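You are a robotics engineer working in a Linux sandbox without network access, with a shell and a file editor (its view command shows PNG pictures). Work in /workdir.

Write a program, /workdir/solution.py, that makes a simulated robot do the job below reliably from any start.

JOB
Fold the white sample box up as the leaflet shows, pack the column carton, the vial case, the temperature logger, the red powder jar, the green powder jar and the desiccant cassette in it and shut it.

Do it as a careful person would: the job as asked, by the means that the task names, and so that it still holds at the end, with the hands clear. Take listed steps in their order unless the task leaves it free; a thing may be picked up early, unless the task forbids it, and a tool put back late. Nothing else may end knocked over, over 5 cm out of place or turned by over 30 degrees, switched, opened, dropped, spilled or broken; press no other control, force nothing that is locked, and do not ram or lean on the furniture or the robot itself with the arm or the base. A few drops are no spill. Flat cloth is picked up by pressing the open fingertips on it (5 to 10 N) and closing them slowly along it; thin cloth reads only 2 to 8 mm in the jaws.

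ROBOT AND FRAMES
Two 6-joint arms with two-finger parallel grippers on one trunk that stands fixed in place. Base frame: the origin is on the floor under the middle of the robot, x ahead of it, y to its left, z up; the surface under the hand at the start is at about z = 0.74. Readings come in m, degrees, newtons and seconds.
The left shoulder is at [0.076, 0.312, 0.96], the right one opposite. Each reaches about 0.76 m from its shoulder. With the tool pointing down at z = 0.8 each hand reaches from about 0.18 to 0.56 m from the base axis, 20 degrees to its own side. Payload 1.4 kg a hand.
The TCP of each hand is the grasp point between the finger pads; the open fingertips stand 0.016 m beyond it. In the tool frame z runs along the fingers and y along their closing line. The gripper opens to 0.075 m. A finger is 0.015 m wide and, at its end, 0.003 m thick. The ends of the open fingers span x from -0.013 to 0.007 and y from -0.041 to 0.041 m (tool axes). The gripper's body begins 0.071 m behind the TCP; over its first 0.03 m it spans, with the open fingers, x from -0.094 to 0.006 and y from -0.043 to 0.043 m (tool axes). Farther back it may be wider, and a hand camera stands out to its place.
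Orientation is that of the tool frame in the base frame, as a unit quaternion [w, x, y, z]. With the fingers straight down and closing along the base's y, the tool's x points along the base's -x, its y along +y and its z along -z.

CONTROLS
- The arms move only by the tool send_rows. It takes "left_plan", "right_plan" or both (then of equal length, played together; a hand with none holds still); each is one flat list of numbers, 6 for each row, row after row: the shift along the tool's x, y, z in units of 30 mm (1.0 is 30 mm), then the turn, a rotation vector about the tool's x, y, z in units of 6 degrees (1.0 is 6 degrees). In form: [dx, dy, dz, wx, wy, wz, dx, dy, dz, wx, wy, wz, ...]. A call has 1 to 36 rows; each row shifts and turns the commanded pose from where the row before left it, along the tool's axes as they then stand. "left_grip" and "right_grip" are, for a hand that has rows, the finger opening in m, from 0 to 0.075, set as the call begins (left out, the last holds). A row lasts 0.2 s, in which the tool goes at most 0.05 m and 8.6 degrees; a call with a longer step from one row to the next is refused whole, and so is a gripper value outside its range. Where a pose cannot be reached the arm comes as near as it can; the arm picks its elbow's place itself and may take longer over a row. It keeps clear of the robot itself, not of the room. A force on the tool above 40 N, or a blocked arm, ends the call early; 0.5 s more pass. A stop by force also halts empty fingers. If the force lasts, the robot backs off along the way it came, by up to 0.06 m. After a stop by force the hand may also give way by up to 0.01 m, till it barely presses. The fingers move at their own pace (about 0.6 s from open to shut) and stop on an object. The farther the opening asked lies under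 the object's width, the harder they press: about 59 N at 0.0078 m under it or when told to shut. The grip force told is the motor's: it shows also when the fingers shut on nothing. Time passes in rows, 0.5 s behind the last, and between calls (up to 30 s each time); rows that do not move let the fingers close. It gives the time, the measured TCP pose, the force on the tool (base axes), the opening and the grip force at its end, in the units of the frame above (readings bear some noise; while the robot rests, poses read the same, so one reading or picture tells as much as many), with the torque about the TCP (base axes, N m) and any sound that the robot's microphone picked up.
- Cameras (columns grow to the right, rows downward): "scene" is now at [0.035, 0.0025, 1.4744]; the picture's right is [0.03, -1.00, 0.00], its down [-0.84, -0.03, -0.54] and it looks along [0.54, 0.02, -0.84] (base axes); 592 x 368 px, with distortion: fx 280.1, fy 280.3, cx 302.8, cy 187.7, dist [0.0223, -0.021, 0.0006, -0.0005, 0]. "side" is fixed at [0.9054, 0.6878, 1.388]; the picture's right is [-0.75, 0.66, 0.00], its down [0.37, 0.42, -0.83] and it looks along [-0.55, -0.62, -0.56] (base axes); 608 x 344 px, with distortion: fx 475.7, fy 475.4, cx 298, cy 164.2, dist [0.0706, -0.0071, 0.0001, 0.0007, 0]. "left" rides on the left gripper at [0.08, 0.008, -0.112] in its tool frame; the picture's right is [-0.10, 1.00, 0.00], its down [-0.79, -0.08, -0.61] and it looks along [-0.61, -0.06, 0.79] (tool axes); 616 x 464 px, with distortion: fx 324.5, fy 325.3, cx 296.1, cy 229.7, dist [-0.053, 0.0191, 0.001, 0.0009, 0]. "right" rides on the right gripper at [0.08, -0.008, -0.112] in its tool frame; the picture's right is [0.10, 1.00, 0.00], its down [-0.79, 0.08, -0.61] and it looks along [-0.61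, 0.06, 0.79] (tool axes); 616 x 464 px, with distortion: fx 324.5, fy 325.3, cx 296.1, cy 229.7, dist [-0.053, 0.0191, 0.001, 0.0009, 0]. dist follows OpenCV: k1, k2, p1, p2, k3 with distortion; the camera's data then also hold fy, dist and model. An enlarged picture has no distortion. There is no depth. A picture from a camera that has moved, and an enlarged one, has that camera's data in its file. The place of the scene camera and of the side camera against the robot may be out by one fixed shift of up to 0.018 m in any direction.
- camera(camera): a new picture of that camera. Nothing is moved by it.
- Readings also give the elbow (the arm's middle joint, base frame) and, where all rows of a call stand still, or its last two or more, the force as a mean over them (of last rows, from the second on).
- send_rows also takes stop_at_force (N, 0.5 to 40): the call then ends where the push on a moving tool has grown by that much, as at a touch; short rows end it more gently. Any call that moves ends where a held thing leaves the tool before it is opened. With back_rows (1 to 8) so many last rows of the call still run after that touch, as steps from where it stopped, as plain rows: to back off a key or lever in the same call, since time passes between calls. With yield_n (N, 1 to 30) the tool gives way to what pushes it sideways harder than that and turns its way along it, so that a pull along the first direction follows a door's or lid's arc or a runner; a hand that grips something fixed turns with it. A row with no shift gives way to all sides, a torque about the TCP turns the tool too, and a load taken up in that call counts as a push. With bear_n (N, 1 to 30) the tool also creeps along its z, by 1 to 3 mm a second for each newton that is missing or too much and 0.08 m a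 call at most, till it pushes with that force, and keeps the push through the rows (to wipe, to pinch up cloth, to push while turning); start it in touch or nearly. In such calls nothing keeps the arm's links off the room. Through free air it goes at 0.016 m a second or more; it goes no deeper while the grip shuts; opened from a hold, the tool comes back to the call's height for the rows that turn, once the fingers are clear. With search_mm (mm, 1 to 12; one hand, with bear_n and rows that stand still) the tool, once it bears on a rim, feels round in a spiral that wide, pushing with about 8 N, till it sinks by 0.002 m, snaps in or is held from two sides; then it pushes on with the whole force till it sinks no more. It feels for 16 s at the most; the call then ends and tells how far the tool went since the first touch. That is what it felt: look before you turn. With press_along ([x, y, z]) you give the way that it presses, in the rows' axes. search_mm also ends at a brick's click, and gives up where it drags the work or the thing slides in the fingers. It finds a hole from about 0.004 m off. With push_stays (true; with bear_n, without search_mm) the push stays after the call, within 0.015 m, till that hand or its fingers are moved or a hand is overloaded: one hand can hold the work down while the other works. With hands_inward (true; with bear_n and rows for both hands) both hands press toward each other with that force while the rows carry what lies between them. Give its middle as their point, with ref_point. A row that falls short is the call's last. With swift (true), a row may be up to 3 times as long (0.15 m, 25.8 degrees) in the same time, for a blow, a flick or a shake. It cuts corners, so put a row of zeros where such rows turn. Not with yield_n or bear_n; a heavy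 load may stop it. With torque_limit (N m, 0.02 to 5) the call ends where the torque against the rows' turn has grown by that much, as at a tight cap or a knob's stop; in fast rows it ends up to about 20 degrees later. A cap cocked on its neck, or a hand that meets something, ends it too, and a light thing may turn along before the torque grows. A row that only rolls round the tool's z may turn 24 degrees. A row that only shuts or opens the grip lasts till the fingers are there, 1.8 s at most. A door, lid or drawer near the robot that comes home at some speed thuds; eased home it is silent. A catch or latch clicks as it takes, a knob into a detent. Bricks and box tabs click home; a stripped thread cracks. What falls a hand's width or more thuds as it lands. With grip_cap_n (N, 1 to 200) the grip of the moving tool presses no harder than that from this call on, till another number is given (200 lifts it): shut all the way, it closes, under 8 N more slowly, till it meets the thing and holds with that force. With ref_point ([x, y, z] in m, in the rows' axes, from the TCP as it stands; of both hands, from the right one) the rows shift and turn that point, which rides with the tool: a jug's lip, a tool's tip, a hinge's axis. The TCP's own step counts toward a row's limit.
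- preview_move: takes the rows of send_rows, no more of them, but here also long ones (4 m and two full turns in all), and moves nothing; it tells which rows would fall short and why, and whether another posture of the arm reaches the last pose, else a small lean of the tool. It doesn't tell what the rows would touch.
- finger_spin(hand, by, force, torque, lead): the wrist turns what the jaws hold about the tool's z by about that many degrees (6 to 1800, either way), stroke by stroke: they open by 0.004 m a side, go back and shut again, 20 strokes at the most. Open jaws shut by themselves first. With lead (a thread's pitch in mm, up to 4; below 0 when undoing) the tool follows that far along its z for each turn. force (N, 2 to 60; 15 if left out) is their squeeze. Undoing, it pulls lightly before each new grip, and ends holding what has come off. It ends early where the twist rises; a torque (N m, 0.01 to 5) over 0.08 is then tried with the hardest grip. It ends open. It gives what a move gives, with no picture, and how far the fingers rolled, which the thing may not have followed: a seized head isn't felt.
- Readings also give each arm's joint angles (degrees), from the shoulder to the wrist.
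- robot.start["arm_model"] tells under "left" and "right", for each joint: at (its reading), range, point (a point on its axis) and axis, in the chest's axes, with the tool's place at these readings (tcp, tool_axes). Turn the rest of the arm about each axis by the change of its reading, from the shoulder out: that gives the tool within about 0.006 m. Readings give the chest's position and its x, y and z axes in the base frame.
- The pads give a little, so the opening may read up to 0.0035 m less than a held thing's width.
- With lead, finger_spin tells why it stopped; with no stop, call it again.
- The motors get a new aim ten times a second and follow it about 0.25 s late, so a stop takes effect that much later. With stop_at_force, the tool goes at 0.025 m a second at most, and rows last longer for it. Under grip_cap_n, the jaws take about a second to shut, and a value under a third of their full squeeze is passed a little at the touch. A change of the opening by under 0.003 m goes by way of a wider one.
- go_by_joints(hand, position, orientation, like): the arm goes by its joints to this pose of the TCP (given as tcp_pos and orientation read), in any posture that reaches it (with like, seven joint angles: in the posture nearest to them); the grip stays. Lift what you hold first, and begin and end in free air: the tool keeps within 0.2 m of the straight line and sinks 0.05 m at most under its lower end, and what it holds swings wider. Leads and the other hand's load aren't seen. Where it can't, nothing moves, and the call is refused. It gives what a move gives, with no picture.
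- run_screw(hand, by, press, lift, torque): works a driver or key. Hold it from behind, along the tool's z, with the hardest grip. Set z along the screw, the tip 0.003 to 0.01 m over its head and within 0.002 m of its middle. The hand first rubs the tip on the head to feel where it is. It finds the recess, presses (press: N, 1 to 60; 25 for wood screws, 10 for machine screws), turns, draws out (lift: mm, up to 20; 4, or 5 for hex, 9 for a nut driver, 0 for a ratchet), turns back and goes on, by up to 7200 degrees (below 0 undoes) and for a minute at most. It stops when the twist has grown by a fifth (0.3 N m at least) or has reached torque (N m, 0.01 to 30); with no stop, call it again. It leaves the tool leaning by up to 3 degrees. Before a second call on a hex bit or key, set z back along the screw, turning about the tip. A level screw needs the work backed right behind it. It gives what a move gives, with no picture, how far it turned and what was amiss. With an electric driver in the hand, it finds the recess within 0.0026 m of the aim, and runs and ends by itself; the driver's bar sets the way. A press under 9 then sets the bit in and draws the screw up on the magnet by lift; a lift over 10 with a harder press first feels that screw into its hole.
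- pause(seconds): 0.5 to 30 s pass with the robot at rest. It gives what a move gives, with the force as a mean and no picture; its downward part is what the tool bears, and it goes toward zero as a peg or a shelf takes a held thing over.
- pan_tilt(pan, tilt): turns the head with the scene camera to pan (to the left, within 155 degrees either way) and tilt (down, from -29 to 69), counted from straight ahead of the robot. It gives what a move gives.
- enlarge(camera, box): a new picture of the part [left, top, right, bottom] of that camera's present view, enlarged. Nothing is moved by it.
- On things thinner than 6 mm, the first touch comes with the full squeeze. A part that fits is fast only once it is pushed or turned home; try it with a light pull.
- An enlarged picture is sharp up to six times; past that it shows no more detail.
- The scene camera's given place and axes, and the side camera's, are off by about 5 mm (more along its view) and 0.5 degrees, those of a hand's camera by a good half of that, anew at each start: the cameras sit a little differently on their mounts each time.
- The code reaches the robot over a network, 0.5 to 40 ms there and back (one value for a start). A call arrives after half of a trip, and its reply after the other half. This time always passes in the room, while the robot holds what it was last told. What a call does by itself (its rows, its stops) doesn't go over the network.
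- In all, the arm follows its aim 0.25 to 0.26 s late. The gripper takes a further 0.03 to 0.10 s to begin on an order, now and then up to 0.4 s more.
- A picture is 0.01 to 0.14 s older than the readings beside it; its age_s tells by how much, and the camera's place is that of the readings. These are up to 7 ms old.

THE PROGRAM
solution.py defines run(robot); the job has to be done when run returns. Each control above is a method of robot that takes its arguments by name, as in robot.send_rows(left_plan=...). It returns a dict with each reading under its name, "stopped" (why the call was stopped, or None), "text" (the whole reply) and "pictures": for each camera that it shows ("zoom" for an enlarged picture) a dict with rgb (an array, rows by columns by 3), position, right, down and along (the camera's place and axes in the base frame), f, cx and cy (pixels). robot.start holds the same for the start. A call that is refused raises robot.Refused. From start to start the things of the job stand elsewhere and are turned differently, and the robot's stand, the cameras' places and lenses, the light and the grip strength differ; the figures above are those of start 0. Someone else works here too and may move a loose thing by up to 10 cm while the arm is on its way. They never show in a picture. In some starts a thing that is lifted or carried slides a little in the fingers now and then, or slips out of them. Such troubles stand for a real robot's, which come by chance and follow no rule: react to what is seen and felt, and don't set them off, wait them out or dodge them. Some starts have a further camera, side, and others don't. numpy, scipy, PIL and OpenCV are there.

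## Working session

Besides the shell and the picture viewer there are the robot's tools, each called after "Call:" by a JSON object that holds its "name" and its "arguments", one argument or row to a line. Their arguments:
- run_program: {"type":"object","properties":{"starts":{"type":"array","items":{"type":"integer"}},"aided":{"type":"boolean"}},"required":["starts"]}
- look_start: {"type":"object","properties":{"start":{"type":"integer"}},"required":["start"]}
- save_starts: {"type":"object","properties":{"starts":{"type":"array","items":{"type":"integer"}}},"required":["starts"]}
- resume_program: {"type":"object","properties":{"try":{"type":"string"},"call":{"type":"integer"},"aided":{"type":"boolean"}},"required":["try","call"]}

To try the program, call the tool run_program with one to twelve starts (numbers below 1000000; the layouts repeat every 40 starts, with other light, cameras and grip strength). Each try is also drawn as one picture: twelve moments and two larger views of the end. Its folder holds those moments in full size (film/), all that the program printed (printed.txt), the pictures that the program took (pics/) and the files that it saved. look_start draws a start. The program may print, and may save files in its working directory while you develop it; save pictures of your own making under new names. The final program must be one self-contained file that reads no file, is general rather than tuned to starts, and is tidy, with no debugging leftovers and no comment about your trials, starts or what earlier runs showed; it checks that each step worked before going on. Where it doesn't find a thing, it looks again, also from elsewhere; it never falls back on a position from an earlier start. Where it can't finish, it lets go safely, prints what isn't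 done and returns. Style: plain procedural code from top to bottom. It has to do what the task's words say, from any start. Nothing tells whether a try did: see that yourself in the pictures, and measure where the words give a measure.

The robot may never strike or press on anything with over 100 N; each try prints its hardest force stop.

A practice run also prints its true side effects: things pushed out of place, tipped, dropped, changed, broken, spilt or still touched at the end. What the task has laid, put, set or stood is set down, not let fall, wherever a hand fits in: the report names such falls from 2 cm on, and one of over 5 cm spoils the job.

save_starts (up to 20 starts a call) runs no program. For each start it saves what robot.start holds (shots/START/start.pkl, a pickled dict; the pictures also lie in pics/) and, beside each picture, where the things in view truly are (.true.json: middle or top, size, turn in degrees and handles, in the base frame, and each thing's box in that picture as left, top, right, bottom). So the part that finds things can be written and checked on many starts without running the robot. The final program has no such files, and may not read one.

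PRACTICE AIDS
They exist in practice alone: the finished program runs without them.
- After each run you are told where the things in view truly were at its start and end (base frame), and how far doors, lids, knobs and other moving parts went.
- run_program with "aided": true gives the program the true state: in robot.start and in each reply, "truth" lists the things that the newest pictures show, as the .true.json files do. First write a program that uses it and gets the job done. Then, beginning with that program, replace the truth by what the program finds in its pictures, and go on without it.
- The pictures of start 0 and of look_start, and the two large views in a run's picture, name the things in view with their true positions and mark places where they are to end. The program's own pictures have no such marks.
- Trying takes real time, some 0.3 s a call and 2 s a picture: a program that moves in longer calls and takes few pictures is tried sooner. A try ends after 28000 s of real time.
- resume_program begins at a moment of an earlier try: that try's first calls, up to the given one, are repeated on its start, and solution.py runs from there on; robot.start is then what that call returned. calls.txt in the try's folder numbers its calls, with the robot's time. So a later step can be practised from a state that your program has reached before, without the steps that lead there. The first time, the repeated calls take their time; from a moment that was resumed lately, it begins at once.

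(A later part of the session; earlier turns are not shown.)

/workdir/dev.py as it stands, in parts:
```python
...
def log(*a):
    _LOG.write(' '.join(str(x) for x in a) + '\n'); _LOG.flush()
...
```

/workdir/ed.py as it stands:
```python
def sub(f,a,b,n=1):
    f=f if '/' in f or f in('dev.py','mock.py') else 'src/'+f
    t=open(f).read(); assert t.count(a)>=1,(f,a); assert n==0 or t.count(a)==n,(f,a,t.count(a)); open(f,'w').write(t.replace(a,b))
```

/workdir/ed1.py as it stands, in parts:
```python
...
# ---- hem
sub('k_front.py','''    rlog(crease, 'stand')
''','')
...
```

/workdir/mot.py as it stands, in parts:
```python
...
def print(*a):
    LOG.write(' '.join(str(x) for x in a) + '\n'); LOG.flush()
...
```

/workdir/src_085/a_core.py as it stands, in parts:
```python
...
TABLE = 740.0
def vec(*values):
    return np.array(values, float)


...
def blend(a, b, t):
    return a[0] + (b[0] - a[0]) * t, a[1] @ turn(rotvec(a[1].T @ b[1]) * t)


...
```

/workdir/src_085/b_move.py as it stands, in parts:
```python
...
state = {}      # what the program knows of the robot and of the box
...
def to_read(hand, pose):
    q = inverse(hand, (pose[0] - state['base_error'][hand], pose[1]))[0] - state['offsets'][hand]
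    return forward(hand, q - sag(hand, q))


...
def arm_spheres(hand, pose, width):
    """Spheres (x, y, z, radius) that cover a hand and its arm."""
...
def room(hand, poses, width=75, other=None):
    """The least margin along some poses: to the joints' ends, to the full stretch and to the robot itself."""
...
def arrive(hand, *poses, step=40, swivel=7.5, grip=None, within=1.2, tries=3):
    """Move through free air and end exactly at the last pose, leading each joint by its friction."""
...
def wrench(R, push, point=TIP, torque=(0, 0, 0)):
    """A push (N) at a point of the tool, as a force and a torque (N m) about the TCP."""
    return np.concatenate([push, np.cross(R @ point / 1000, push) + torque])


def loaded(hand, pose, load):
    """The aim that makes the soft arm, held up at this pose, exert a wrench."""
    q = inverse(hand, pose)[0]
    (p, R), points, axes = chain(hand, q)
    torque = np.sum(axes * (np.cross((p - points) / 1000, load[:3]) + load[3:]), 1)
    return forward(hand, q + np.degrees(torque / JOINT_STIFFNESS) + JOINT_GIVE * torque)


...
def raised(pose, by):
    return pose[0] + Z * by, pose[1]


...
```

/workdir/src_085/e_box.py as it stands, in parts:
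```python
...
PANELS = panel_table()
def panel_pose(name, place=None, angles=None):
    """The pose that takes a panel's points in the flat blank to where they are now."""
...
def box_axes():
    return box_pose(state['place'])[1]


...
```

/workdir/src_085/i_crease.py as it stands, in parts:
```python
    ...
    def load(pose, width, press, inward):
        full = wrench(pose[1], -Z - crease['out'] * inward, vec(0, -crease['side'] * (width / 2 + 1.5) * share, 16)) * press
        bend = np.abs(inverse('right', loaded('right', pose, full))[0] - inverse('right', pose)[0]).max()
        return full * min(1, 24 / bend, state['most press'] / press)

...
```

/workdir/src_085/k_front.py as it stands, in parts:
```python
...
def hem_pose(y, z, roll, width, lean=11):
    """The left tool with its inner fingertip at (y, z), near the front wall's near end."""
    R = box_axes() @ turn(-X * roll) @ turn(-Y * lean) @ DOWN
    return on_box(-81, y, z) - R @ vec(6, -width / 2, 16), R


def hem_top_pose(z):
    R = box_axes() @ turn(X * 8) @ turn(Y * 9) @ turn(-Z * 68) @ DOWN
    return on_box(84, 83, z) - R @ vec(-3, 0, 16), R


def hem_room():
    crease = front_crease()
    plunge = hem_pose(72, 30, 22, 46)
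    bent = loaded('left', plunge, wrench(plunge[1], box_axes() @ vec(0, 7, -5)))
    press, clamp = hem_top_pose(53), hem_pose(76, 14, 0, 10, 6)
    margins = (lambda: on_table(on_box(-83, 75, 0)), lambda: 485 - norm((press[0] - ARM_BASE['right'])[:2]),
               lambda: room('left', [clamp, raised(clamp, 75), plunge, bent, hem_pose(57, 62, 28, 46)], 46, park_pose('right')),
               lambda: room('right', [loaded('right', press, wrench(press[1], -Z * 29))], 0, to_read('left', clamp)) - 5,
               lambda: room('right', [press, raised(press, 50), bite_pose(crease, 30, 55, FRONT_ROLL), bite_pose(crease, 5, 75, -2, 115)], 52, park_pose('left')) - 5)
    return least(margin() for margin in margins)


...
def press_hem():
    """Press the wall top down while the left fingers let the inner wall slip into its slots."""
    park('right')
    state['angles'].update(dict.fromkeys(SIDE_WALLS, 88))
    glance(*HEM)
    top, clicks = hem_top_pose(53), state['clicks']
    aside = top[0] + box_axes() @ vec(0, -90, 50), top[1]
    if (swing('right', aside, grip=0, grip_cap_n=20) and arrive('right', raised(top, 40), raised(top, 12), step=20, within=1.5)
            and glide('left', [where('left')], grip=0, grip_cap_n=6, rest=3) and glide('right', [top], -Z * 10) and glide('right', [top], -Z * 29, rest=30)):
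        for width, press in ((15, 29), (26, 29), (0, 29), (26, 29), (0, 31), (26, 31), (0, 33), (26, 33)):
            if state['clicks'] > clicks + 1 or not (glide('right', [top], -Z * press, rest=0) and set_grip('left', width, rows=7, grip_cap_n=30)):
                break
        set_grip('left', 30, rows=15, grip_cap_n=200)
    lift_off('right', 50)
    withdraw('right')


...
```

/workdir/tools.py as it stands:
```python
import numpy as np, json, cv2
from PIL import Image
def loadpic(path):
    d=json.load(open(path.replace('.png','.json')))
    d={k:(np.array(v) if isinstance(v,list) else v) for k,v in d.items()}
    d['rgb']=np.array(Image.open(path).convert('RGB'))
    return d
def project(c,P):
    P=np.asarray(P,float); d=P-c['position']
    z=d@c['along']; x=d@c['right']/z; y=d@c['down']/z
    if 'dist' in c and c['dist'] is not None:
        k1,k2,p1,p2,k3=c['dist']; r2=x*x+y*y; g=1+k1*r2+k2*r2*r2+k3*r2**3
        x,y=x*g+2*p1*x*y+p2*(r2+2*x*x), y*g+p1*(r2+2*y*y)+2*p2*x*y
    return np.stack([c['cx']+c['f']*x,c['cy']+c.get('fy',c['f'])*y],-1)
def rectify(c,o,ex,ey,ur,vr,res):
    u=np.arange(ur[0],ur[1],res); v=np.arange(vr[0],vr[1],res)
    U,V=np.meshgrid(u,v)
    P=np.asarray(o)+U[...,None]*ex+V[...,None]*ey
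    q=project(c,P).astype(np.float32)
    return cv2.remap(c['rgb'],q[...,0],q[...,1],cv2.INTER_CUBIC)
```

```bash
cd /workdir && for s in 15 6 13; do echo "== $s"; awk '/CHECKPOINT s3_/{f=1} /CHECKPOINT s4_/{exit} f{print}' runs/085_start$s/log.txt | awk '/ stand /{g=1} g{print}' | cut -c1-150; done; grep -B3 -A3 "out of reach" runs/085_*/log.txt | grep -v "^--$" | sed 's/runs.085_start//; s/.log.txt//' | cut -c1-150 | head -30
```

```text
== 15
#297 stand 82 True d13.7 o56.2 r32.6 g8 F=59 T=8 I=75 nS=84 fS=86 nFE=84 fFE=86 [-0. -0. -0.]
  look #302 t631 F=28 T=28 I=55 () [ 429. -268.    6.] 0.44 
     roll d23 o48 r13 f23 g0 F=72 b2
     roll d24 o47 r31 f26 g0 F=88 b1
#310 stand 82 True d23.7 o47.0 r31.3 g0 F=88 T=6 I=74 nS=83 fS=85 nFE=89 fFE=89 [-1.  0. -0.]
  look #315 t660 F=48 T=28 I=54 (I=74) [ 429. -267.    6.] 0.45 
CHECKPOINT front315 t 660.0
  shift from [ 429. -267.    6.] to [ 380. -200.  -16.]
  look #325 t685  () [ 388. -203.  -16.] 0.40 
     roll d39 o53 r15 f25 g0 F=82 b-1
     roll d39 o54 r31 f25 g0 F=93 b-1
#333 stand 86 True d38.9 o53.6 r31.1 g0 F=93 T=9 I=74 nS=80 fS=82 nFE=108 fFE=115 [-1. -1.  0.]
  glance #334 [ 387. -204.  -16.] [-0.  0.  0.]
#336 upright True d37.4 o56.2 r31.4 g0 F=90 T=7 I=74 nS=80 fS=82 nFE=91 fFE=90 [-0.  0.  0.]
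#340 goal 78,52 at -83,62,57 roll27 F [ 0. -1. -3.] o46 g0 F=90 T=8 I=85 nS=80 fS=82 nFE=91 fFE=91 [-1.  0.  0.]
#341 goal 78,43 at -83,63,51 roll27 F [-0. -0. -6.] o46 g0 F=91 T=9 I=96 nS=80 fS=82 nFE=91 fFE=91 [-1.  0.  0.]
#342 goal 81,34 at -80,65,48 roll28 F [ -0.   1. -10.] o46 g2 F=90 T=10 I=101 nS=81 fS=82 nFE=91 fFE=91 [-1.  0.  0.]
#343 goal 86,26 at -80,66,46 roll29 F [  0.   3. -11.] o47 g3 F=90 T=13 I=105 nS=82 fS=82 nFE=90 fFE=90 [-1.  0.  0.]
#344 goal 94,22 at -80,67,45 roll25 F [  1.   5. -11.] o47 g3 F=89 T=13 I=108 nS=82 fS=82 nFE=90 fFE=90 [-1.  0.  0.]
#345 goal 87,24 at -80,68,45 roll19 F [  0.   5. -13.] o28 g3 F=89 T=14 I=110 nS=83 fS=83 nFE=90 fFE=90 [-1.  0.  0.]
#346 goal 83,25 at -82,79,53 roll14 F [  1.  -1. -19.] o8 g55 F=90 T=11 I=118 nS=84 fS=84 nFE=91 fFE=91 [-1.  0.  0.]
#348 goal 84,34 at -82,80,53 roll5 F [  0.  -1. -12.] o7 g55 F=90 T=12 I=129 nS=86 fS=86 nFE=90 fFE=90 [-1. -0.  0.]
#349 goal 85,32 at -81,73,49 roll3 F [ 0.  0. -8.] o22 g0 F=84 T=11 I=113 nS=86 fS=86 nFE=89 fFE=89 [-1. -0.  0.]
#350 goal 85,14 at -82,74,20 roll2 F [ -0.   1. -11.] o23 g4 F=90 T=20 I=134 nS=89 fS=89 nFE=90 fFE=90 [-0.  6. -1.]
#351 goal 84,15 at -83,85,18 roll-1 F [-0. -1. -6.] o8 g54 F=91 T=54 I=124 nS=90 fS=90 nFE=90 fFE=90 [1. 6. 0.]
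  glance #353 [ 389. -198.  -17.] [-1.  0.  1.]
  #355 TEXT ['right hand out of reach, approached as far as the arm can: row 5 (row 5: the arm would meet the other arm; short by 0.013 m and 0.0 degr
  look #362 t753 F=54 T=26 I=80 () [ 389. -195.  -17.] 0.41 
CHECKPOINT front362 t 753.3
     roll d38 o54 r15 f23 g0 F=79 b-0
     roll d38 o54 r31 f25 g0 F=91 b-0
#370 stand 86 True d37.7 o54.0 r31.2 g0 F=91 T=32 I=78 nS=83 fS=85 nFE=93 fFE=93 [-0.  0. -0.]
  glance #371 [ 389. -195.  -17.] [-0.  0. -0.]
#373 upright True d37.9 o57.0 r31.8 g0 F=87 T=32 I=78 nS=83 fS=85 nFE=89 fFE=89 [-0.  0. -0.]
#376 goal 78,52 at -88,64,51 roll26 F [ 0. -1. -2.] o46 g0 F=87 T=32 I=78 nS=83 fS=85 nFE=89 fFE=89 [-0. -1. -0.]
#377 goal 78,43 at -87,64,43 roll26 F [ 0.  0. -4.] o46 g1 F=87 T=35 I=90 nS=84 fS=85 nFE=89 fFE=89 [-0. -1. -0.]
#378 goal 81,34 at -85,66,36 roll26 F [-0.  3. -5.] o47 g1 F=88 T=37 I=100 nS=84 fS=85 nFE=89 fFE=89 [-0. -1. -0.]
#379 goal 86,26 at -85,69,33 roll27 F [-0.  5. -6.] o47 g3 F=89 T=40 I=105 nS=85 fS=86 nFE=89 fFE=89 [-0. -1. -0.]
#380 goal 94,22 at -85,71,31 roll23 F [-0.  7. -7.] o47 g4 F=89 T=43 I=108 nS=86 fS=86 nFE=89 fFE=89 [-0.  0. -0.]
#381 goal 87,24 at -85,74,29 roll16 F [-0.  5. -8.] o28 g3 F=89 T=48 I=112 nS=87 fS=87 nFE=90 fFE=90 [-1.  0. -1.]
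#382 goal 83,25 at -85,82,27 roll10 F [ 0.  2. -5.] o10 g55 F=90 T=56 I=121 nS=88 fS=88 nFE=90 fFE=90 [-1.  1. -1.]
#384 goal 84,34 at -74,82,29 roll3 F [-1.  0. -3.] o8 g55 F=90 T=60 I=120 nS=88 fS=88 nFE=90 [13. -1. -0.]
#385 goal 85,32 at -83,79,28 roll1 F [-0.  0. -2.] o22 g2 F=88 T=44 I=109 nS=88 fS=88 nFE=90 [ 9. 11. -0.]
#386 goal 85,14 at -89,84,4 roll-0 F [-1.  0. -6.] o22 g1 F=90 T=47 I=115 nS=88 fS=88 nFE=90 [ 9. 16. -0.]
#387 goal 84,15 at -88,90,4 roll-2 F [-0. -1. -4.] o8 g31 F=91 T=58 I=121 nS=88 fS=88 nFE=90 [ 9. 10.  1.]
  glance #389 [ 395. -184.  -16.] [ 3. -2. -0.]
  #391 TEXT ['right hand out of reach, approached as far as the arm can: row 4 (row 4: the arm would meet the other arm; short by 0.005 m and 0.0 degr
  look #398 t820 F=52 T=28 I=85 () [ 400. -185.  -17.] 0.41 
CHECKPOINT front398 t 820.4
     roll d39 o53 r15 f23 g0 F=82 b-0
     roll d39 o54 r30 f25 g2 F=91 b-0
#406 stand 86 True d39.4 o54.0 r30.4 g1 F=91 T=33 I=75 nS=83 fS=85 nFE=97 fFE=102 [-2.  0.  1.]
  glance #407 [ 400. -186.  -17.] [-2.  0.  1.]
#409 upright True d38.9 o58.1 r30.9 g0 F=87 T=33 I=75 nS=83 fS=85 nFE=89 fFE=89 [-2.  0.  1.]
#412 goal 78,52 at -89,64,51 roll26 F [ 0. -1. -2.] o46 g0 F=87 T=34 I=76 nS=83 fS=85 nFE=89 fFE=89 [-2.  0. -0.]
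#413 goal 78,43 at -88,64,42 roll26 F [ 0.  0. -4.] o47 g0 F=87 T=36 I=91 nS=84 fS=85 nFE=89 fFE=89 [-2.  0. -0.]
#414 goal 81,34 at -86,67,35 roll26 F [-1.  4. -4.] o47 g2 F=88 T=38 I=101 nS=85 fS=85 nFE=89 fFE=89 [-2.  0. -0.]
#415 goal 86,26 at -86,69,32 roll26 F [ 0.  5. -5.] o47 g3 F=89 T=41 I=105 nS=85 fS=86 nFE=89 fFE=89 [-2.  0. -0.]
#416 goal 94,22 at -86,72,30 roll23 F [-0.  7. -7.] o47 g3 F=89 T=44 I=108 nS=86 fS=86 nFE=89 fFE=89 [-2.  0. -0.]
#417 goal 87,24 at -86,75,28 roll16 F [-0.  5. -8.] o28 g3 F=89 T=49 I=111 nS=87 fS=87 nFE=90 fFE=90 [-2.  2. -0.]
#418 goal 83,25 at -86,83,25 roll10 F [ 0.  2. -5.] o10 g55 F=90 T=57 I=121 nS=88 fS=88 nFE=90 fFE=90 [-2.  2. -1.]
#420 goal 84,34 at -76,83,28 roll3 F [-1.  0. -2.] o8 g55 F=90 T=60 I=120 nS=88 fS=88 nFE=90 [10. -0.  1.]
#421 goal 85,32 at -84,79,27 roll1 F [-0.  0. -1.] o22 g1 F=88 T=43 I=110 nS=88 fS=88 nFE=90 fFE=90 [ 8. 10. -0.]
#422 goal 85,14 at -90,85,4 roll-0 F [-0.  0. -6.] o22 g0 F=90 T=47 I=115 nS=88 fS=88 nFE=90 [ 8. 16. -0.]
#423 goal 84,15 at -90,88,4 roll-1 F [ 0. -1. -4.] o8 g32 F=91 T=58 I=121 nS=88 fS=88 nFE=90 [6. 8. 1.]
  glance #425 [ 406. -177.  -16.] [-0.  0.  0.]
  #427 TEXT ['right hand out of reach, approached as far as the arm can: row 5 (row 5: the arm would meet the other arm; short by 0.015 m and 0.0 degr
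  look #434 t888 F=52 T=30 I=80 () [ 407. -176.  -16.] 0.40 
CHECKPOINT front434 t 888.4
  shift from [ 407. -176.  -16.] to [ 380. -200.  -16.]
  look #442 t909  () [ 381. -197.  -15.] 0.41 
     roll d39 o54 r15 f23 g0 F=80 b-1
     roll d39 o54 r31 f23 g0 F=91 b-1
#450 stand 86 True d39.3 o54.4 r30.8 g0 F=91 T=32 I=75 nS=83 fS=85 nFE=93 fFE=96 [-0. -1.  0.]
  glance #451 [ 381. -198.  -16.] [-0.  0.  1.]
#453 upright True d38.1 o58.1 r31.5 g0 F=86 T=32 I=75 nS=83 fS=85 nFE=89 fFE=89 [-0.  0.  1.]
#457 goal 78,52 at -87,64,52 roll26 F [ 0. -1. -2.] o46 g0 F=86 T=33 I=76 nS=83 fS=85 nFE=89 fFE=89 [-0.  0.  1.]
#458 goal 78,43 at -84,65,44 roll26 F [-0.  0. -4.] o46 g1 F=87 T=35 I=90 nS=84 fS=85 nFE=89 fFE=89 [-0.  0.  1.]
#459 goal 81,34 at -84,67,37 roll26 F [-0.  3. -6.] o46 g2 F=88 T=38 I=99 nS=84 fS=85 nFE=89 fFE=89 [-0.  0.  1.]
#460 goal 86,26 at -84,69,34 roll27 F [ 0.  5. -7.] o47 g3 F=89 T=41 I=104 nS=85 fS=86 nFE=89 fFE=89 [-1.  0.  1.]
#461 goal 94,22 at -83,71,33 roll23 F [-0.  7. -8.] o47 g4 F=89 T=44 I=107 nS=86 fS=86 nFE=89 fFE=89 [-1.  0.  1.]
#462 goal 87,24 at -83,74,30 roll16 F [-0.  6. -8.] o28 g3 F=89 T=49 I=111 nS=87 fS=87 nFE=90 fFE=90 [-1.  0. -0.]
#463 goal 83,25 at -83,83,27 roll10 F [ 0.  2. -6.] o10 g55 F=90 T=58 I=120 nS=88 fS=88 nFE=90 fFE=90 [-1.  1. -0.]
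#465 goal 84,34 at -75,82,28 roll3 F [-1.  0. -2.] o8 g55 F=90 T=60 I=120 nS=88 fS=88 nFE=90 fFE=90 [ 9. -1.  1.]
#466 goal 85,32 at -83,79,25 roll1 F [-1.  1.  0.] o23 g2 F=89 T=45 I=110 nS=88 fS=88 nFE=90 fFE=90 [ 6. 11. -0.]
#467 goal 85,14 at -90,85,4 roll-0 F [-0.  0. -6.] o22 g1 F=89 T=47 I=115 nS=88 fS=88 nFE=90 [ 6. 17. -0.]
#468 goal 84,15 at -89,88,4 roll-1 F [ 0. -0. -4.] o8 g47 F=91 T=57 I=122 nS=88 fS=88 nFE=90 fFE=90 [6. 9. 1.]
  glance #470 [ 387. -189.  -15.] [ 0. -1.  0.]
#475 press [83. 84. 55.] f13 F=90 T=60 I=120
#476 press [77. 82. 46.] f29 F=90 T=68 I=112
#477 press [78. 83. 48.] f28 F=90 T=69 I=111
  #478 TEXT ['heard: click, click']
  look #485 t994 F=89 T=87 I=94 () [ 387. -193.  -15.] 0.39 
== 6
#321 stand 82 True d19.1 o45.1 r31.0 g0 F=86 T=1 I=74 nS=85 fS=82 nFE=89 fFE=89 [0. 2. 0.]
  look #326 t701 F=48 T=4 I=72 (I=74) [ 428. -313.   -1.] 0.35 
CHECKPOINT front326 t 700.6
  shift from [ 428. -313.   -1.] to [ 392. -200.  -16.]
  look #334 t723  () [ 392. -202.  -16.] 0.31 
  #340 STOP row 7 (right hand): the held thing left the tool; the comma of 7
     stop d30 o55 r17 f1 g0 F=53 b-17
#340 stand 86 False d29.9 o55.4 r16.8 g0 F=53 T=0 I=60 nS=83 fS=82 nFE=85 fFE=86 [ -6. -16.  -1.]
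  look #345 t744 F=48 T=3 I=57 () [ 385. -228.  -17.] 0.31 
CHECKPOINT front345 t 744.4
  shift from [ 385. -228.  -17.] to [ 392. -200.  -16.]
  look #355 t766  () [ 394. -206.  -17.] 0.31 
     roll d31 o54 r15 f23 g0 F=69 b-4
     roll d31 o53 r31 f23 g0 F=83 b-5
#363 stand 86 True d30.9 o53.1 r31.2 g0 F=83 T=-0 I=60 nS=80 fS=82 nFE=88 fFE=88 [-1. -4. -0.]
  glance #364 [ 393. -210.  -17.] [ 0.  0. -0.]
#364 upright False d25.7 o53.1 r31.3 g0 F=83 T=-0 I=60 nS=80 fS=82 nFE=88 fFE=88 [ 0.  0. -0.]
  look #369 t791 F=48 T=5 I=60 () [ 392. -211.  -17.] 0.32 
CHECKPOINT front369 t 791.4
     roll d36 o54 r15 f23 g0 F=80 b0
     roll d37 o54 r31 f24 g0 F=92 b0
#377 stand 86 True d36.8 o54.4 r31.3 g0 F=92 T=2 I=68 nS=80 fS=82 nFE=100 fFE=103 [ 0.  0. -0.]
  glance #378 [ 392. -212.  -17.] [0. 1. 0.]
#380 upright True d35.8 o56.5 r31.8 g0 F=90 T=1 I=68 nS=80 fS=82 nFE=90 fFE=90 [0. 1. 0.]
#384 goal 78,52 at -83,62,57 roll27 F [ 0. -1. -4.] o46 g0 F=90 T=3 I=92 nS=80 fS=82 nFE=90 fFE=90 [0. 0. 0.]
#385 goal 78,43 at -83,63,53 roll27 F [ 0. -1. -7.] o46 g0 F=90 T=5 I=100 nS=80 fS=82 nFE=90 fFE=90 [0. 0. 0.]
#386 goal 81,34 at -81,65,49 roll28 F [  0.   1. -11.] o46 g2 F=90 T=6 I=105 nS=81 fS=82 nFE=90 fFE=90 [0. 0. 0.]
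#387 goal 86,26 at -81,66,47 roll29 F [  1.   3. -10.] o47 g3 F=90 T=8 I=108 nS=82 fS=82 nFE=90 fFE=90 [0. 0. 0.]
#388 goal 94,22 at -80,67,46 roll25 F [  1.   5. -11.] o47 g4 F=90 T=8 I=111 nS=82 fS=82 nFE=90 fFE=90 [0. 0. 0.]
#389 goal 87,24 at -81,68,45 roll19 F [  1.   4. -14.] o28 g3 F=90 T=9 I=114 nS=83 fS=83 nFE=90 fFE=90 [0. 0. 0.]
#390 goal 83,25 at -83,78,54 roll15 F [  2.  -1. -18.] o8 g53 F=90 T=7 I=120 nS=84 fS=84 nFE=90 fFE=90 [0. 0. 0.]
#392 goal 84,34 at -83,79,53 roll6 F [  1.  -1. -12.] o7 g53 F=90 T=9 I=129 nS=86 fS=86 nFE=90 fFE=90 [0. 0. 0.]
#393 goal 85,32 at -81,71,48 roll3 F [ 0.  0. -8.] o22 g0 F=86 T=6 I=120 nS=87 fS=87 nFE=89 fFE=89 [0. 0. 0.]
#394 goal 85,14 at -82,73,26 roll3 F [ -0.   1. -12.] o22 g4 F=90 T=15 I=136 nS=89 fS=89 nFE=90 fFE=90 [ 2.  6. -1.]
#395 goal 84,15 at -83,83,23 roll-1 F [ 0. -1. -9.] o11 g37 F=91 T=46 I=127 nS=90 fS=90 nFE=90 fFE=90 [ 2.  7. -1.]
  glance #397 [ 396. -206.  -18.] [-0.  1.  1.]
#402 press [81. 83. 54.] f14 F=90 T=59 I=120
  #403 TEXT ['heard: click, click']
#403 press [76. 80. 46.] f29 F=90 T=80 I=100
  look #410 t881 F=89 T=88 I=94 () [ 395. -206.  -17.] 0.31 
== 13
#285 stand 82 True d21.9 o46.5 r30.9 g0 F=87 T=4 I=70 nS=83 fS=81 nFE=89 fFE=89 [ 1.  2. -0.]
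  look #290 t594 F=46 T=26 I=52 (I=70) [ 386. -296.   -5.] 0.42 
CHECKPOINT front290 t 594.4
  shift from [ 386. -296.   -5.] to [ 368. -200.   -8.]
  look #299 t616  () [ 374. -202.   -9.] 0.39 
     roll d38 o57 r16 f24 g8 F=78 b-1
  #306 STOP row 4 (right hand): the held thing left the tool; the comma of 7
     stop d33 o55 r21 f2 g0 F=55 b-20
#306 stand 86 False d32.5 o55.4 r21.4 g0 F=55 T=2 I=56 nS=80 fS=81 nFE=85 fFE=85 [ -4. -20.  -0.]
  look #311 t639 F=49 T=2 I=57 () [ 369. -231.  -10.] 0.39 
CHECKPOINT front311 t 638.8
  shift from [ 369. -231.  -10.] to [ 368. -200.   -8.]
  look #320 t659  () [ 373. -202.   -8.] 0.40 
     roll d34 o55 r16 f24 g14 F=74 b-1
     roll d34 o53 r31 f23 g0 F=89 b-1
#328 stand 86 True d34.2 o53.1 r30.7 g0 F=89 T=2 I=56 nS=77 fS=81 nFE=89 fFE=89 [ 0. -1.  0.]
  glance #329 [ 373. -203.   -8.] [0. 0. 0.]
#331 upright True d32.9 o53.1 r30.7 g0 F=89 T=2 I=56 nS=77 fS=81 nFE=89 fFE=89 [0. 0. 0.]
#335 goal 78,52 at -82,61,59 roll27 F [ 0. -1. -3.] o46 g0 F=89 T=5 I=79 nS=78 fS=81 nFE=89 fFE=89 [0. 0. 0.]
#336 goal 78,43 at -82,60,53 roll28 F [-0. -0. -7.] o46 g0 F=90 T=6 I=91 nS=79 fS=81 nFE=91 fFE=90 [0. 0. 0.]
#337 goal 81,34 at -80,63,48 roll28 F [  0.   1. -10.] o46 g3 F=90 T=8 I=100 nS=80 fS=81 nFE=90 fFE=90 [0. 0. 0.]
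#338 goal 86,26 at -80,63,46 roll29 F [ 0.  3. -9.] o46 g3 F=90 T=9 I=105 nS=81 fS=81 nFE=90 fFE=90 [0. 0. 0.]
#339 goal 94,22 at -80,65,45 roll25 F [ 1.  4. -9.] o47 g4 F=90 T=10 I=107 nS=82 fS=82 nFE=90 fFE=90 [ 0. -1.  0.]
#340 goal 87,24 at -80,66,44 roll19 F [  1.   4. -14.] o28 g4 F=90 T=11 I=110 nS=82 fS=82 nFE=90 fFE=90 [-1.  0.  0.]
#341 goal 83,25 at -82,77,51 roll14 F [  2.  -2. -19.] o8 g57 F=90 T=8 I=118 nS=83 fS=83 nFE=90 fFE=90 [-1.  0. -1.]
#343 goal 84,34 at -81,78,51 roll6 F [  0.  -0. -11.] o7 g57 F=90 T=9 I=128 nS=85 fS=85 nFE=90 fFE=90 [ 0. -1. -1.]
#344 goal 85,32 at -80,72,49 roll3 F [ 0.  0. -8.] o22 g0 F=85 T=9 I=113 nS=86 fS=86 nFE=89 fFE=89 [ 0. -1. -1.]
#345 goal 85,14 at -89,84,4 roll-0 F [ 0.  0. -7.] o25 g31 F=90 T=19 I=136 nS=89 fS=89 nFE=90 [ 3. 23.  0.]
#346 goal 84,15 at -88,82,6 roll-1 F [ 0. -0. -5.] o21 g46 F=91 T=28 I=133 nS=90 fS=90 nFE=90 fFE=90 [ 3. 18.  0.]
  glance #348 [ 373. -194.   -8.] [2. 1. 0.]
#355 press [84. 84. 56.] f11 F=90 T=60 I=120
#356 press [78. 82. 48.] f29 F=90 T=73 I=108
#357 press [80. 82. 52.] f28 F=90 T=74 I=106
  #358 TEXT ['heard: click, click']
  look #365 t752 F=90 T=92 I=94 () [ 371. -192.   -7.] 0.36 
15-#350 goal 85,14 at -82,74,20 roll2 F [ -0.   1. -11.] o23 g4 F=90 T=20 I=134 nS=89 fS=89 nFE=90 fFE=90 [-0.  6. -1.]
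15-#351 goal 84,15 at -83,85,18 roll-1 F [-0. -1. -6.] o8 g54 F=91 T=54 I=124 nS=90 fS=90 nFE=90 fFE=90 [1. 6. 0.]
15-  glance #353 [ 389. -198.  -17.] [-1.  0.  1.]
15:  #355 TEXT ['right hand out of reach, approached as far as the arm can: row 5 (row 5: the arm would meet the other arm; short by 0.013 m and 0.0 d
15-  look #362 t753 F=54 T=26 I=80 () [ 389. -195.  -17.] 0.41 
15-CHECKPOINT front362 t 753.3
15-     roll d38 o54 r15 f23 g0 F=79 b-0
15-#386 goal 85,14 at -89,84,4 roll-0 F [-1.  0. -6.] o22 g1 F=90 T=47 I=115 nS=88 fS=88 nFE=90 [ 9. 16. -0.]
15-#387 goal 84,15 at -88,90,4 roll-2 F [-0. -1. -4.] o8 g31 F=91 T=58 I=121 nS=88 fS=88 nFE=90 [ 9. 10.  1.]
15-  glance #389 [ 395. -184.  -16.] [ 3. -2. -0.]
15:  #391 TEXT ['right hand out of reach, approached as far as the arm can: row 4 (row 4: the arm would meet the other arm; short by 0.005 m and 0.0 d
15-  look #398 t820 F=52 T=28 I=85 () [ 400. -185.  -17.] 0.41 
15-CHECKPOINT front398 t 820.4
15-     roll d39 o53 r15 f23 g0 F=82 b-0
15-#422 goal 85,14 at -90,85,4 roll-0 F [-0.  0. -6.] o22 g0 F=90 T=47 I=115 nS=88 fS=88 nFE=90 [ 8. 16. -0.]
15-#423 goal 84,15 at -90,88,4 roll-1 F [ 0. -1. -4.] o8 g32 F=91 T=58 I=121 nS=88 fS=88 nFE=90 [6. 8. 1.]
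15-  glance #425 [ 406. -177.  -16.] [-0.  0.  0.]
15:  #427 TEXT ['right hand out of reach, approached as far as the arm can: row 5 (row 5: the arm would meet the other arm; short by 0.015 m and 0.0 d
15-  look #434 t888 F=52 T=30 I=80 () [ 407. -176.  -16.] 0.40 
15-CHECKPOINT front434 t 888.4
15-  shift from [ 407. -176.  -16.] to [ 380. -200.  -16.]
8--- far wall over side -1 a72 room 14 P22
8-     bend d63 o57 r30 f22 g0 fS=114 b1
8-     bend d63 o46 r31 f20 g0 fS=130 b1
8:  #192 TEXT ["right hand out of reach, approached as far as the arm can: row 4 (row 4: the arm would meet the robot's body; short by 0.01 m and 3.0 
8-  #192 STOP row 5 (right hand): the arm was blocked (hand on something  of 8
8-     stop d50 o46 r31 f2 g1 fS=100 b-12
8-  look #196 t387 fS=75 fFE=0 fBE=0 (fBE=0) [ 288. -221.   13.] 0.45 
```

```bash
cd /workdir && sed -n 350,357p runs/085_start15/calls.txt; grep -h "out of reach" runs/085_start15/log.txt | head -1; cat > t30.py <<'E'
exec(open('off.py').read())
import re,sys
rows=[]
for d in sorted(glob.glob('runs/08[45]_start*')):
    L=open(d+'/log.txt').read().split('\n'); ck=None
    for i,l in enumerate(L):
        if l.startswith('CHECKPOINT front'): ck=l.split()[1]
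        m=re.match(r'#\d+ goal (?:84,15|79,14) at (-?\d+),(-?\d+),(-?\d+) roll(-?\d+)',l)
        if not m: continue
        s,_=pickle.load(open(f'{d}/ck_{ck}.pkl','rb')); state.update(s)
        gl=[x for x in L[:i] if x.startswith('  glance')]
        if not gl: continue
        P=lambda x: vec(*map(float,re.search(r'\[(.*?)\]',x)[1].split()))
        state['place']=P(gl[-1]); x,y,z,r=map(float,m.groups())
        p,R=hem_pose(y,z,r,8,6); left=(p+box_axes()@X*(x+81),R)
        state['place']=P(L[i+1]); state['reply']={'left_opening':0.008,'right_opening':0.0}
        top=hem_top_pose(53); aside=top[0]+box_axes()@vec(0,-90,50),top[1]
        lr=to_read('left',left); theirs=arm_spheres('left',lr,8)
        def gap(pose):
            own=arm_spheres('right',to_read('right',pose),0); G=cdist(own[:,:3],theirs[:,:3])-own[:,3:]-theirs[:,3]
            k=np.unravel_index(G.argmin(),G.shape); return '%4.0f%s'%(G.min(),tuple(map(int,k)))
        print(d[5:],state['place'],'OUT' if 'out of reach' in L[i+2] else '   ',*[gap(q) for q in (aside,blend(aside,raised(top,40),0.6),raised(top,40),raised(top,12),top,loaded('right',top,wrench(top[1],-Z*29)))])
E
python3 t30.py
```

```text
350 733.2 s send_rows
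351 734.7 s send_rows
352 736.8 s send_rows
353 736.9 s enlarge
354 740.1 s send_rows
355 741.6 s send_rows
356 743.0 s send_rows
357 743.7 s go_by_joints
  #355 TEXT ['right hand out of reach, approached as far as the arm can: row 5 (row 5: the arm would meet the other arm; short by 0.013 m and 0.0 degrees)']
085_start1 [ 385. -189.   -8.]       43(9, 23)   40(3, 23)   40(3, 23)   46(3, 23)   51(3, 23)   16(17, 23)
085_start11 [ 387. -190.   -7.]       29(9, 23)   28(3, 23)   26(3, 23)   31(3, 23)   36(3, 23)   13(18, 23)
085_start13 [ 373. -194.   -8.]       37(9, 23)   36(3, 23)   37(3, 23)   44(3, 23)   49(3, 23)   18(17, 23)
085_start15 [ 389. -198.  -17.] OUT    7(9, 23)   16(3, 23)    9(3, 23)   20(3, 23)   27(3, 23)    7(18, 23)
085_start15 [ 395. -184.  -16.] OUT   19(9, 23)   18(3, 23)   12(3, 23)   18(3, 23)   23(3, 23)   12(18, 23)
085_start15 [ 406. -177.  -16.] OUT   20(9, 23)   21(3, 23)   13(3, 23)   19(3, 23)   24(3, 23)   12(18, 23)
085_start15 [ 387. -189.  -15.]       21(9, 23)   21(3, 23)   14(3, 23)   20(3, 23)   25(3, 23)   17(18, 23)
085_start17 [ 393. -196.   -9.]       34(9, 23)   34(3, 23)   26(3, 23)   31(3, 23)   36(3, 23)   21(18, 23)
085_start18 [ 351. -225.  -16.]       53(9, 23)   50(3, 23)   50(3, 23)   55(3, 23)   59(3, 23)   43(17, 23)
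085_start3 [ 364. -226.  -16.]       54(9, 23)   47(3, 23)   46(3, 23)   52(3, 23)   56(3, 23)   38(17, 23)
085_start5 [ 374. -194.   -9.]       45(9, 23)   43(3, 23)   38(3, 23)   44(3, 23)   48(3, 23)   30(17, 23)
085_start6 [ 396. -206.  -18.]       25(9, 23)   32(3, 23)   27(3, 23)   37(3, 23)   44(3, 23)   15(18, 23)
085_start7 [ 391. -194.   -9.]       30(9, 23)   28(3, 23)   17(3, 23)   21(3, 23)   26(3, 23)   21(9, 6)
085_start8 [ 368. -197.  -10.]       30(9, 23)   24(3, 23)   20(3, 23)   25(3, 23)   29(3, 23)   18(9, 6)
085_start9 [ 376. -193.   -8.]       40(9, 23)   33(3, 23)   28(3, 23)   33(3, 23)   38(3, 23)   25(18, 23)
```

```bash
cd /workdir && python3 - <<'E'
from ed import sub
sub('k_front.py', """arrive('right', raised(top, 40), raised(top, 12), step=20, within=1.5)""", """arrive('right', raised(top, 12), step=15, within=1.5)""")
sub('k_front.py', """               lambda: room('right', [loaded('right', press, wrench(press[1], -Z * 29))], 0, to_read('left', clamp)) - 5,
""", """               lambda: room('right', [loaded('right', press, wrench(press[1], -Z * 29))], 0, to_read('left', clamp)) - 7,
               lambda: room('right', [raised(press, 12)], 0, to_read('left', clamp)) - 12,
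""")
E
cat > t31.py <<'E'
exec(open('off.py').read())
s,_=pickle.load(open('runs/085_start15/ck_s7_759.pkl','rb')); state.update(s)
print(state['place'], {k:round(v) for k,v in state['angles'].items()})
o=PANELS['near wing'][3]; pts=np.vstack([a+(b-a)*t for a,b in zip(o[:3],o[1:4]) for t in np.linspace(0,1,30)])
print('L   ',*['%5d'%b for b in range(50,95,5)])
for L in (17,30,40,47,50,53,56,60,65,70):
    row=[]
    for B in range(50,95,5):
        A={**state['angles'],'back wall':B,'lid':L,'near wing':90}
        p,R=panel_pose('near wing',vec(0,0,0),A); q=p+pts@R.T-vec(0,0,TABLE)
        m=(q[:,1]>-84.6)&(q[:,1]<-81.6)
        row.append('%5.1f'%(q[m,2].min()-48.1) if m.any() else '    -')
    print('%3d '%L,*row)
E
python3 t31.py; sed -n 186,200p runs/085_start7/log.txt | cut -c1-140; sed -n 204,214p runs/085_start8/log.txt | cut -c1-140
```

```text
[ 387.2 -146.8   -2.5] {'bottom': 0, 'front wall': 89, 'wall top': 87, 'inner wall': 94, 'back wall': 45, 'lid': -2, 'lid flap': 69, 'near wall': 88, 'near front ear': 90, 'near back ear': 85, 'near wing': 95, 'far wall': 88, 'far front ear': 90, 'far back ear': 86, 'far wing': 93}
L       50    55    60    65    70    75    80    85    90
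 17      -     -  53.3  28.7  20.2  14.1  10.3   9.6   9.2
 30      -  36.7  22.7  16.9  12.6   8.7   7.6   7.7   8.3
 40   30.6  20.1  14.8  10.9   7.9   5.4   5.5   6.4     -
 47   20.2  13.5  10.2   7.3   5.3   3.5   4.0   5.5     -
 50   16.3  11.4   8.4   5.8   4.0   2.7   3.3   5.2     -
 53   13.1   9.0   6.6   4.6   3.0   1.9   2.8   4.7     -
 56   10.0   7.1   4.9   3.2   2.0   1.1   2.1   4.4     -
 60    6.9   4.6   2.8   1.6   0.5   0.0   1.2   3.8     -
 65    3.3   1.7   0.3  -0.6  -1.1  -1.4   0.0   3.3     -
 70    0.1  -1.1  -2.0  -2.6  -2.8  -2.9  -1.4   2.5     -
   real 2068 cpu 64
  look #553 t1135  () [ 385. -146.   -8.] 0.39 
  pick #559 colum [-85.  26.   0.  17.] spot [67. -8.] o24
  #560 STOP row 2 (left hand): the held thing left the tool; the comman of 2
  NOT CARRIED #562
  look #564 t1155  () [ 385. -146.   -8.] 0.39 
  pick #572 colum [-85.  26.   0.  17.] spot [67. -8.] o28
  look #581 t1182  () [ 384. -148.   -9.] 0.32 
  pick #587 vial  [-93.  26.   0.   0.] spot [ 15. -41.] o42
  look #596 t1208  () [ 383. -148.   -9.] 0.32 
  pick #603 tempe [-7. 18. -0.  0.] spot [20. 31.] o24
  look #612 t1234  () [ 382. -148.   -9.] 0.31 
  pick #619 red p [-90.  26.   0.   0.] spot [-44. -52.] o35
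  look #629 t1262  () [ 382. -148.   -9.] 0.31 
  pick #637 green [-90.  18.   0.   0.] spot [-60.  -7.] o35
  pick #604 vial  [-88.  18.   0.   0.] spot [ 15. -41.] o42
  look #612 t1266  () [382. -66.  -9.] 0.29 
  pick #620 tempe [-7. 18. -0.  0.] spot [20. 31.] o23
  look #630 t1294  () [383. -68. -10.] 0.27 
  pick #637 red p [-90.  18.   0.   0.] spot [-44. -52.] o35
  look #646 t1321  () [382. -68. -10.] 0.26 
  pick #653 green [-90.  18.   0.   0.] spot [-60.  -7.] o35
  look #663 t1347  () [382. -69. -10.] 0.26 ERR [ 0.2 -4.  -0.7]
  pick #671 desic [-90.  18.   0.   0.] spot [-17.  33.] o34
  look #681 t1374  () [382. -69. -10.] 0.26 ERR [ 0.2 -4.  -0.7]
CHECKPOINT s7_682 t 1374.5
```

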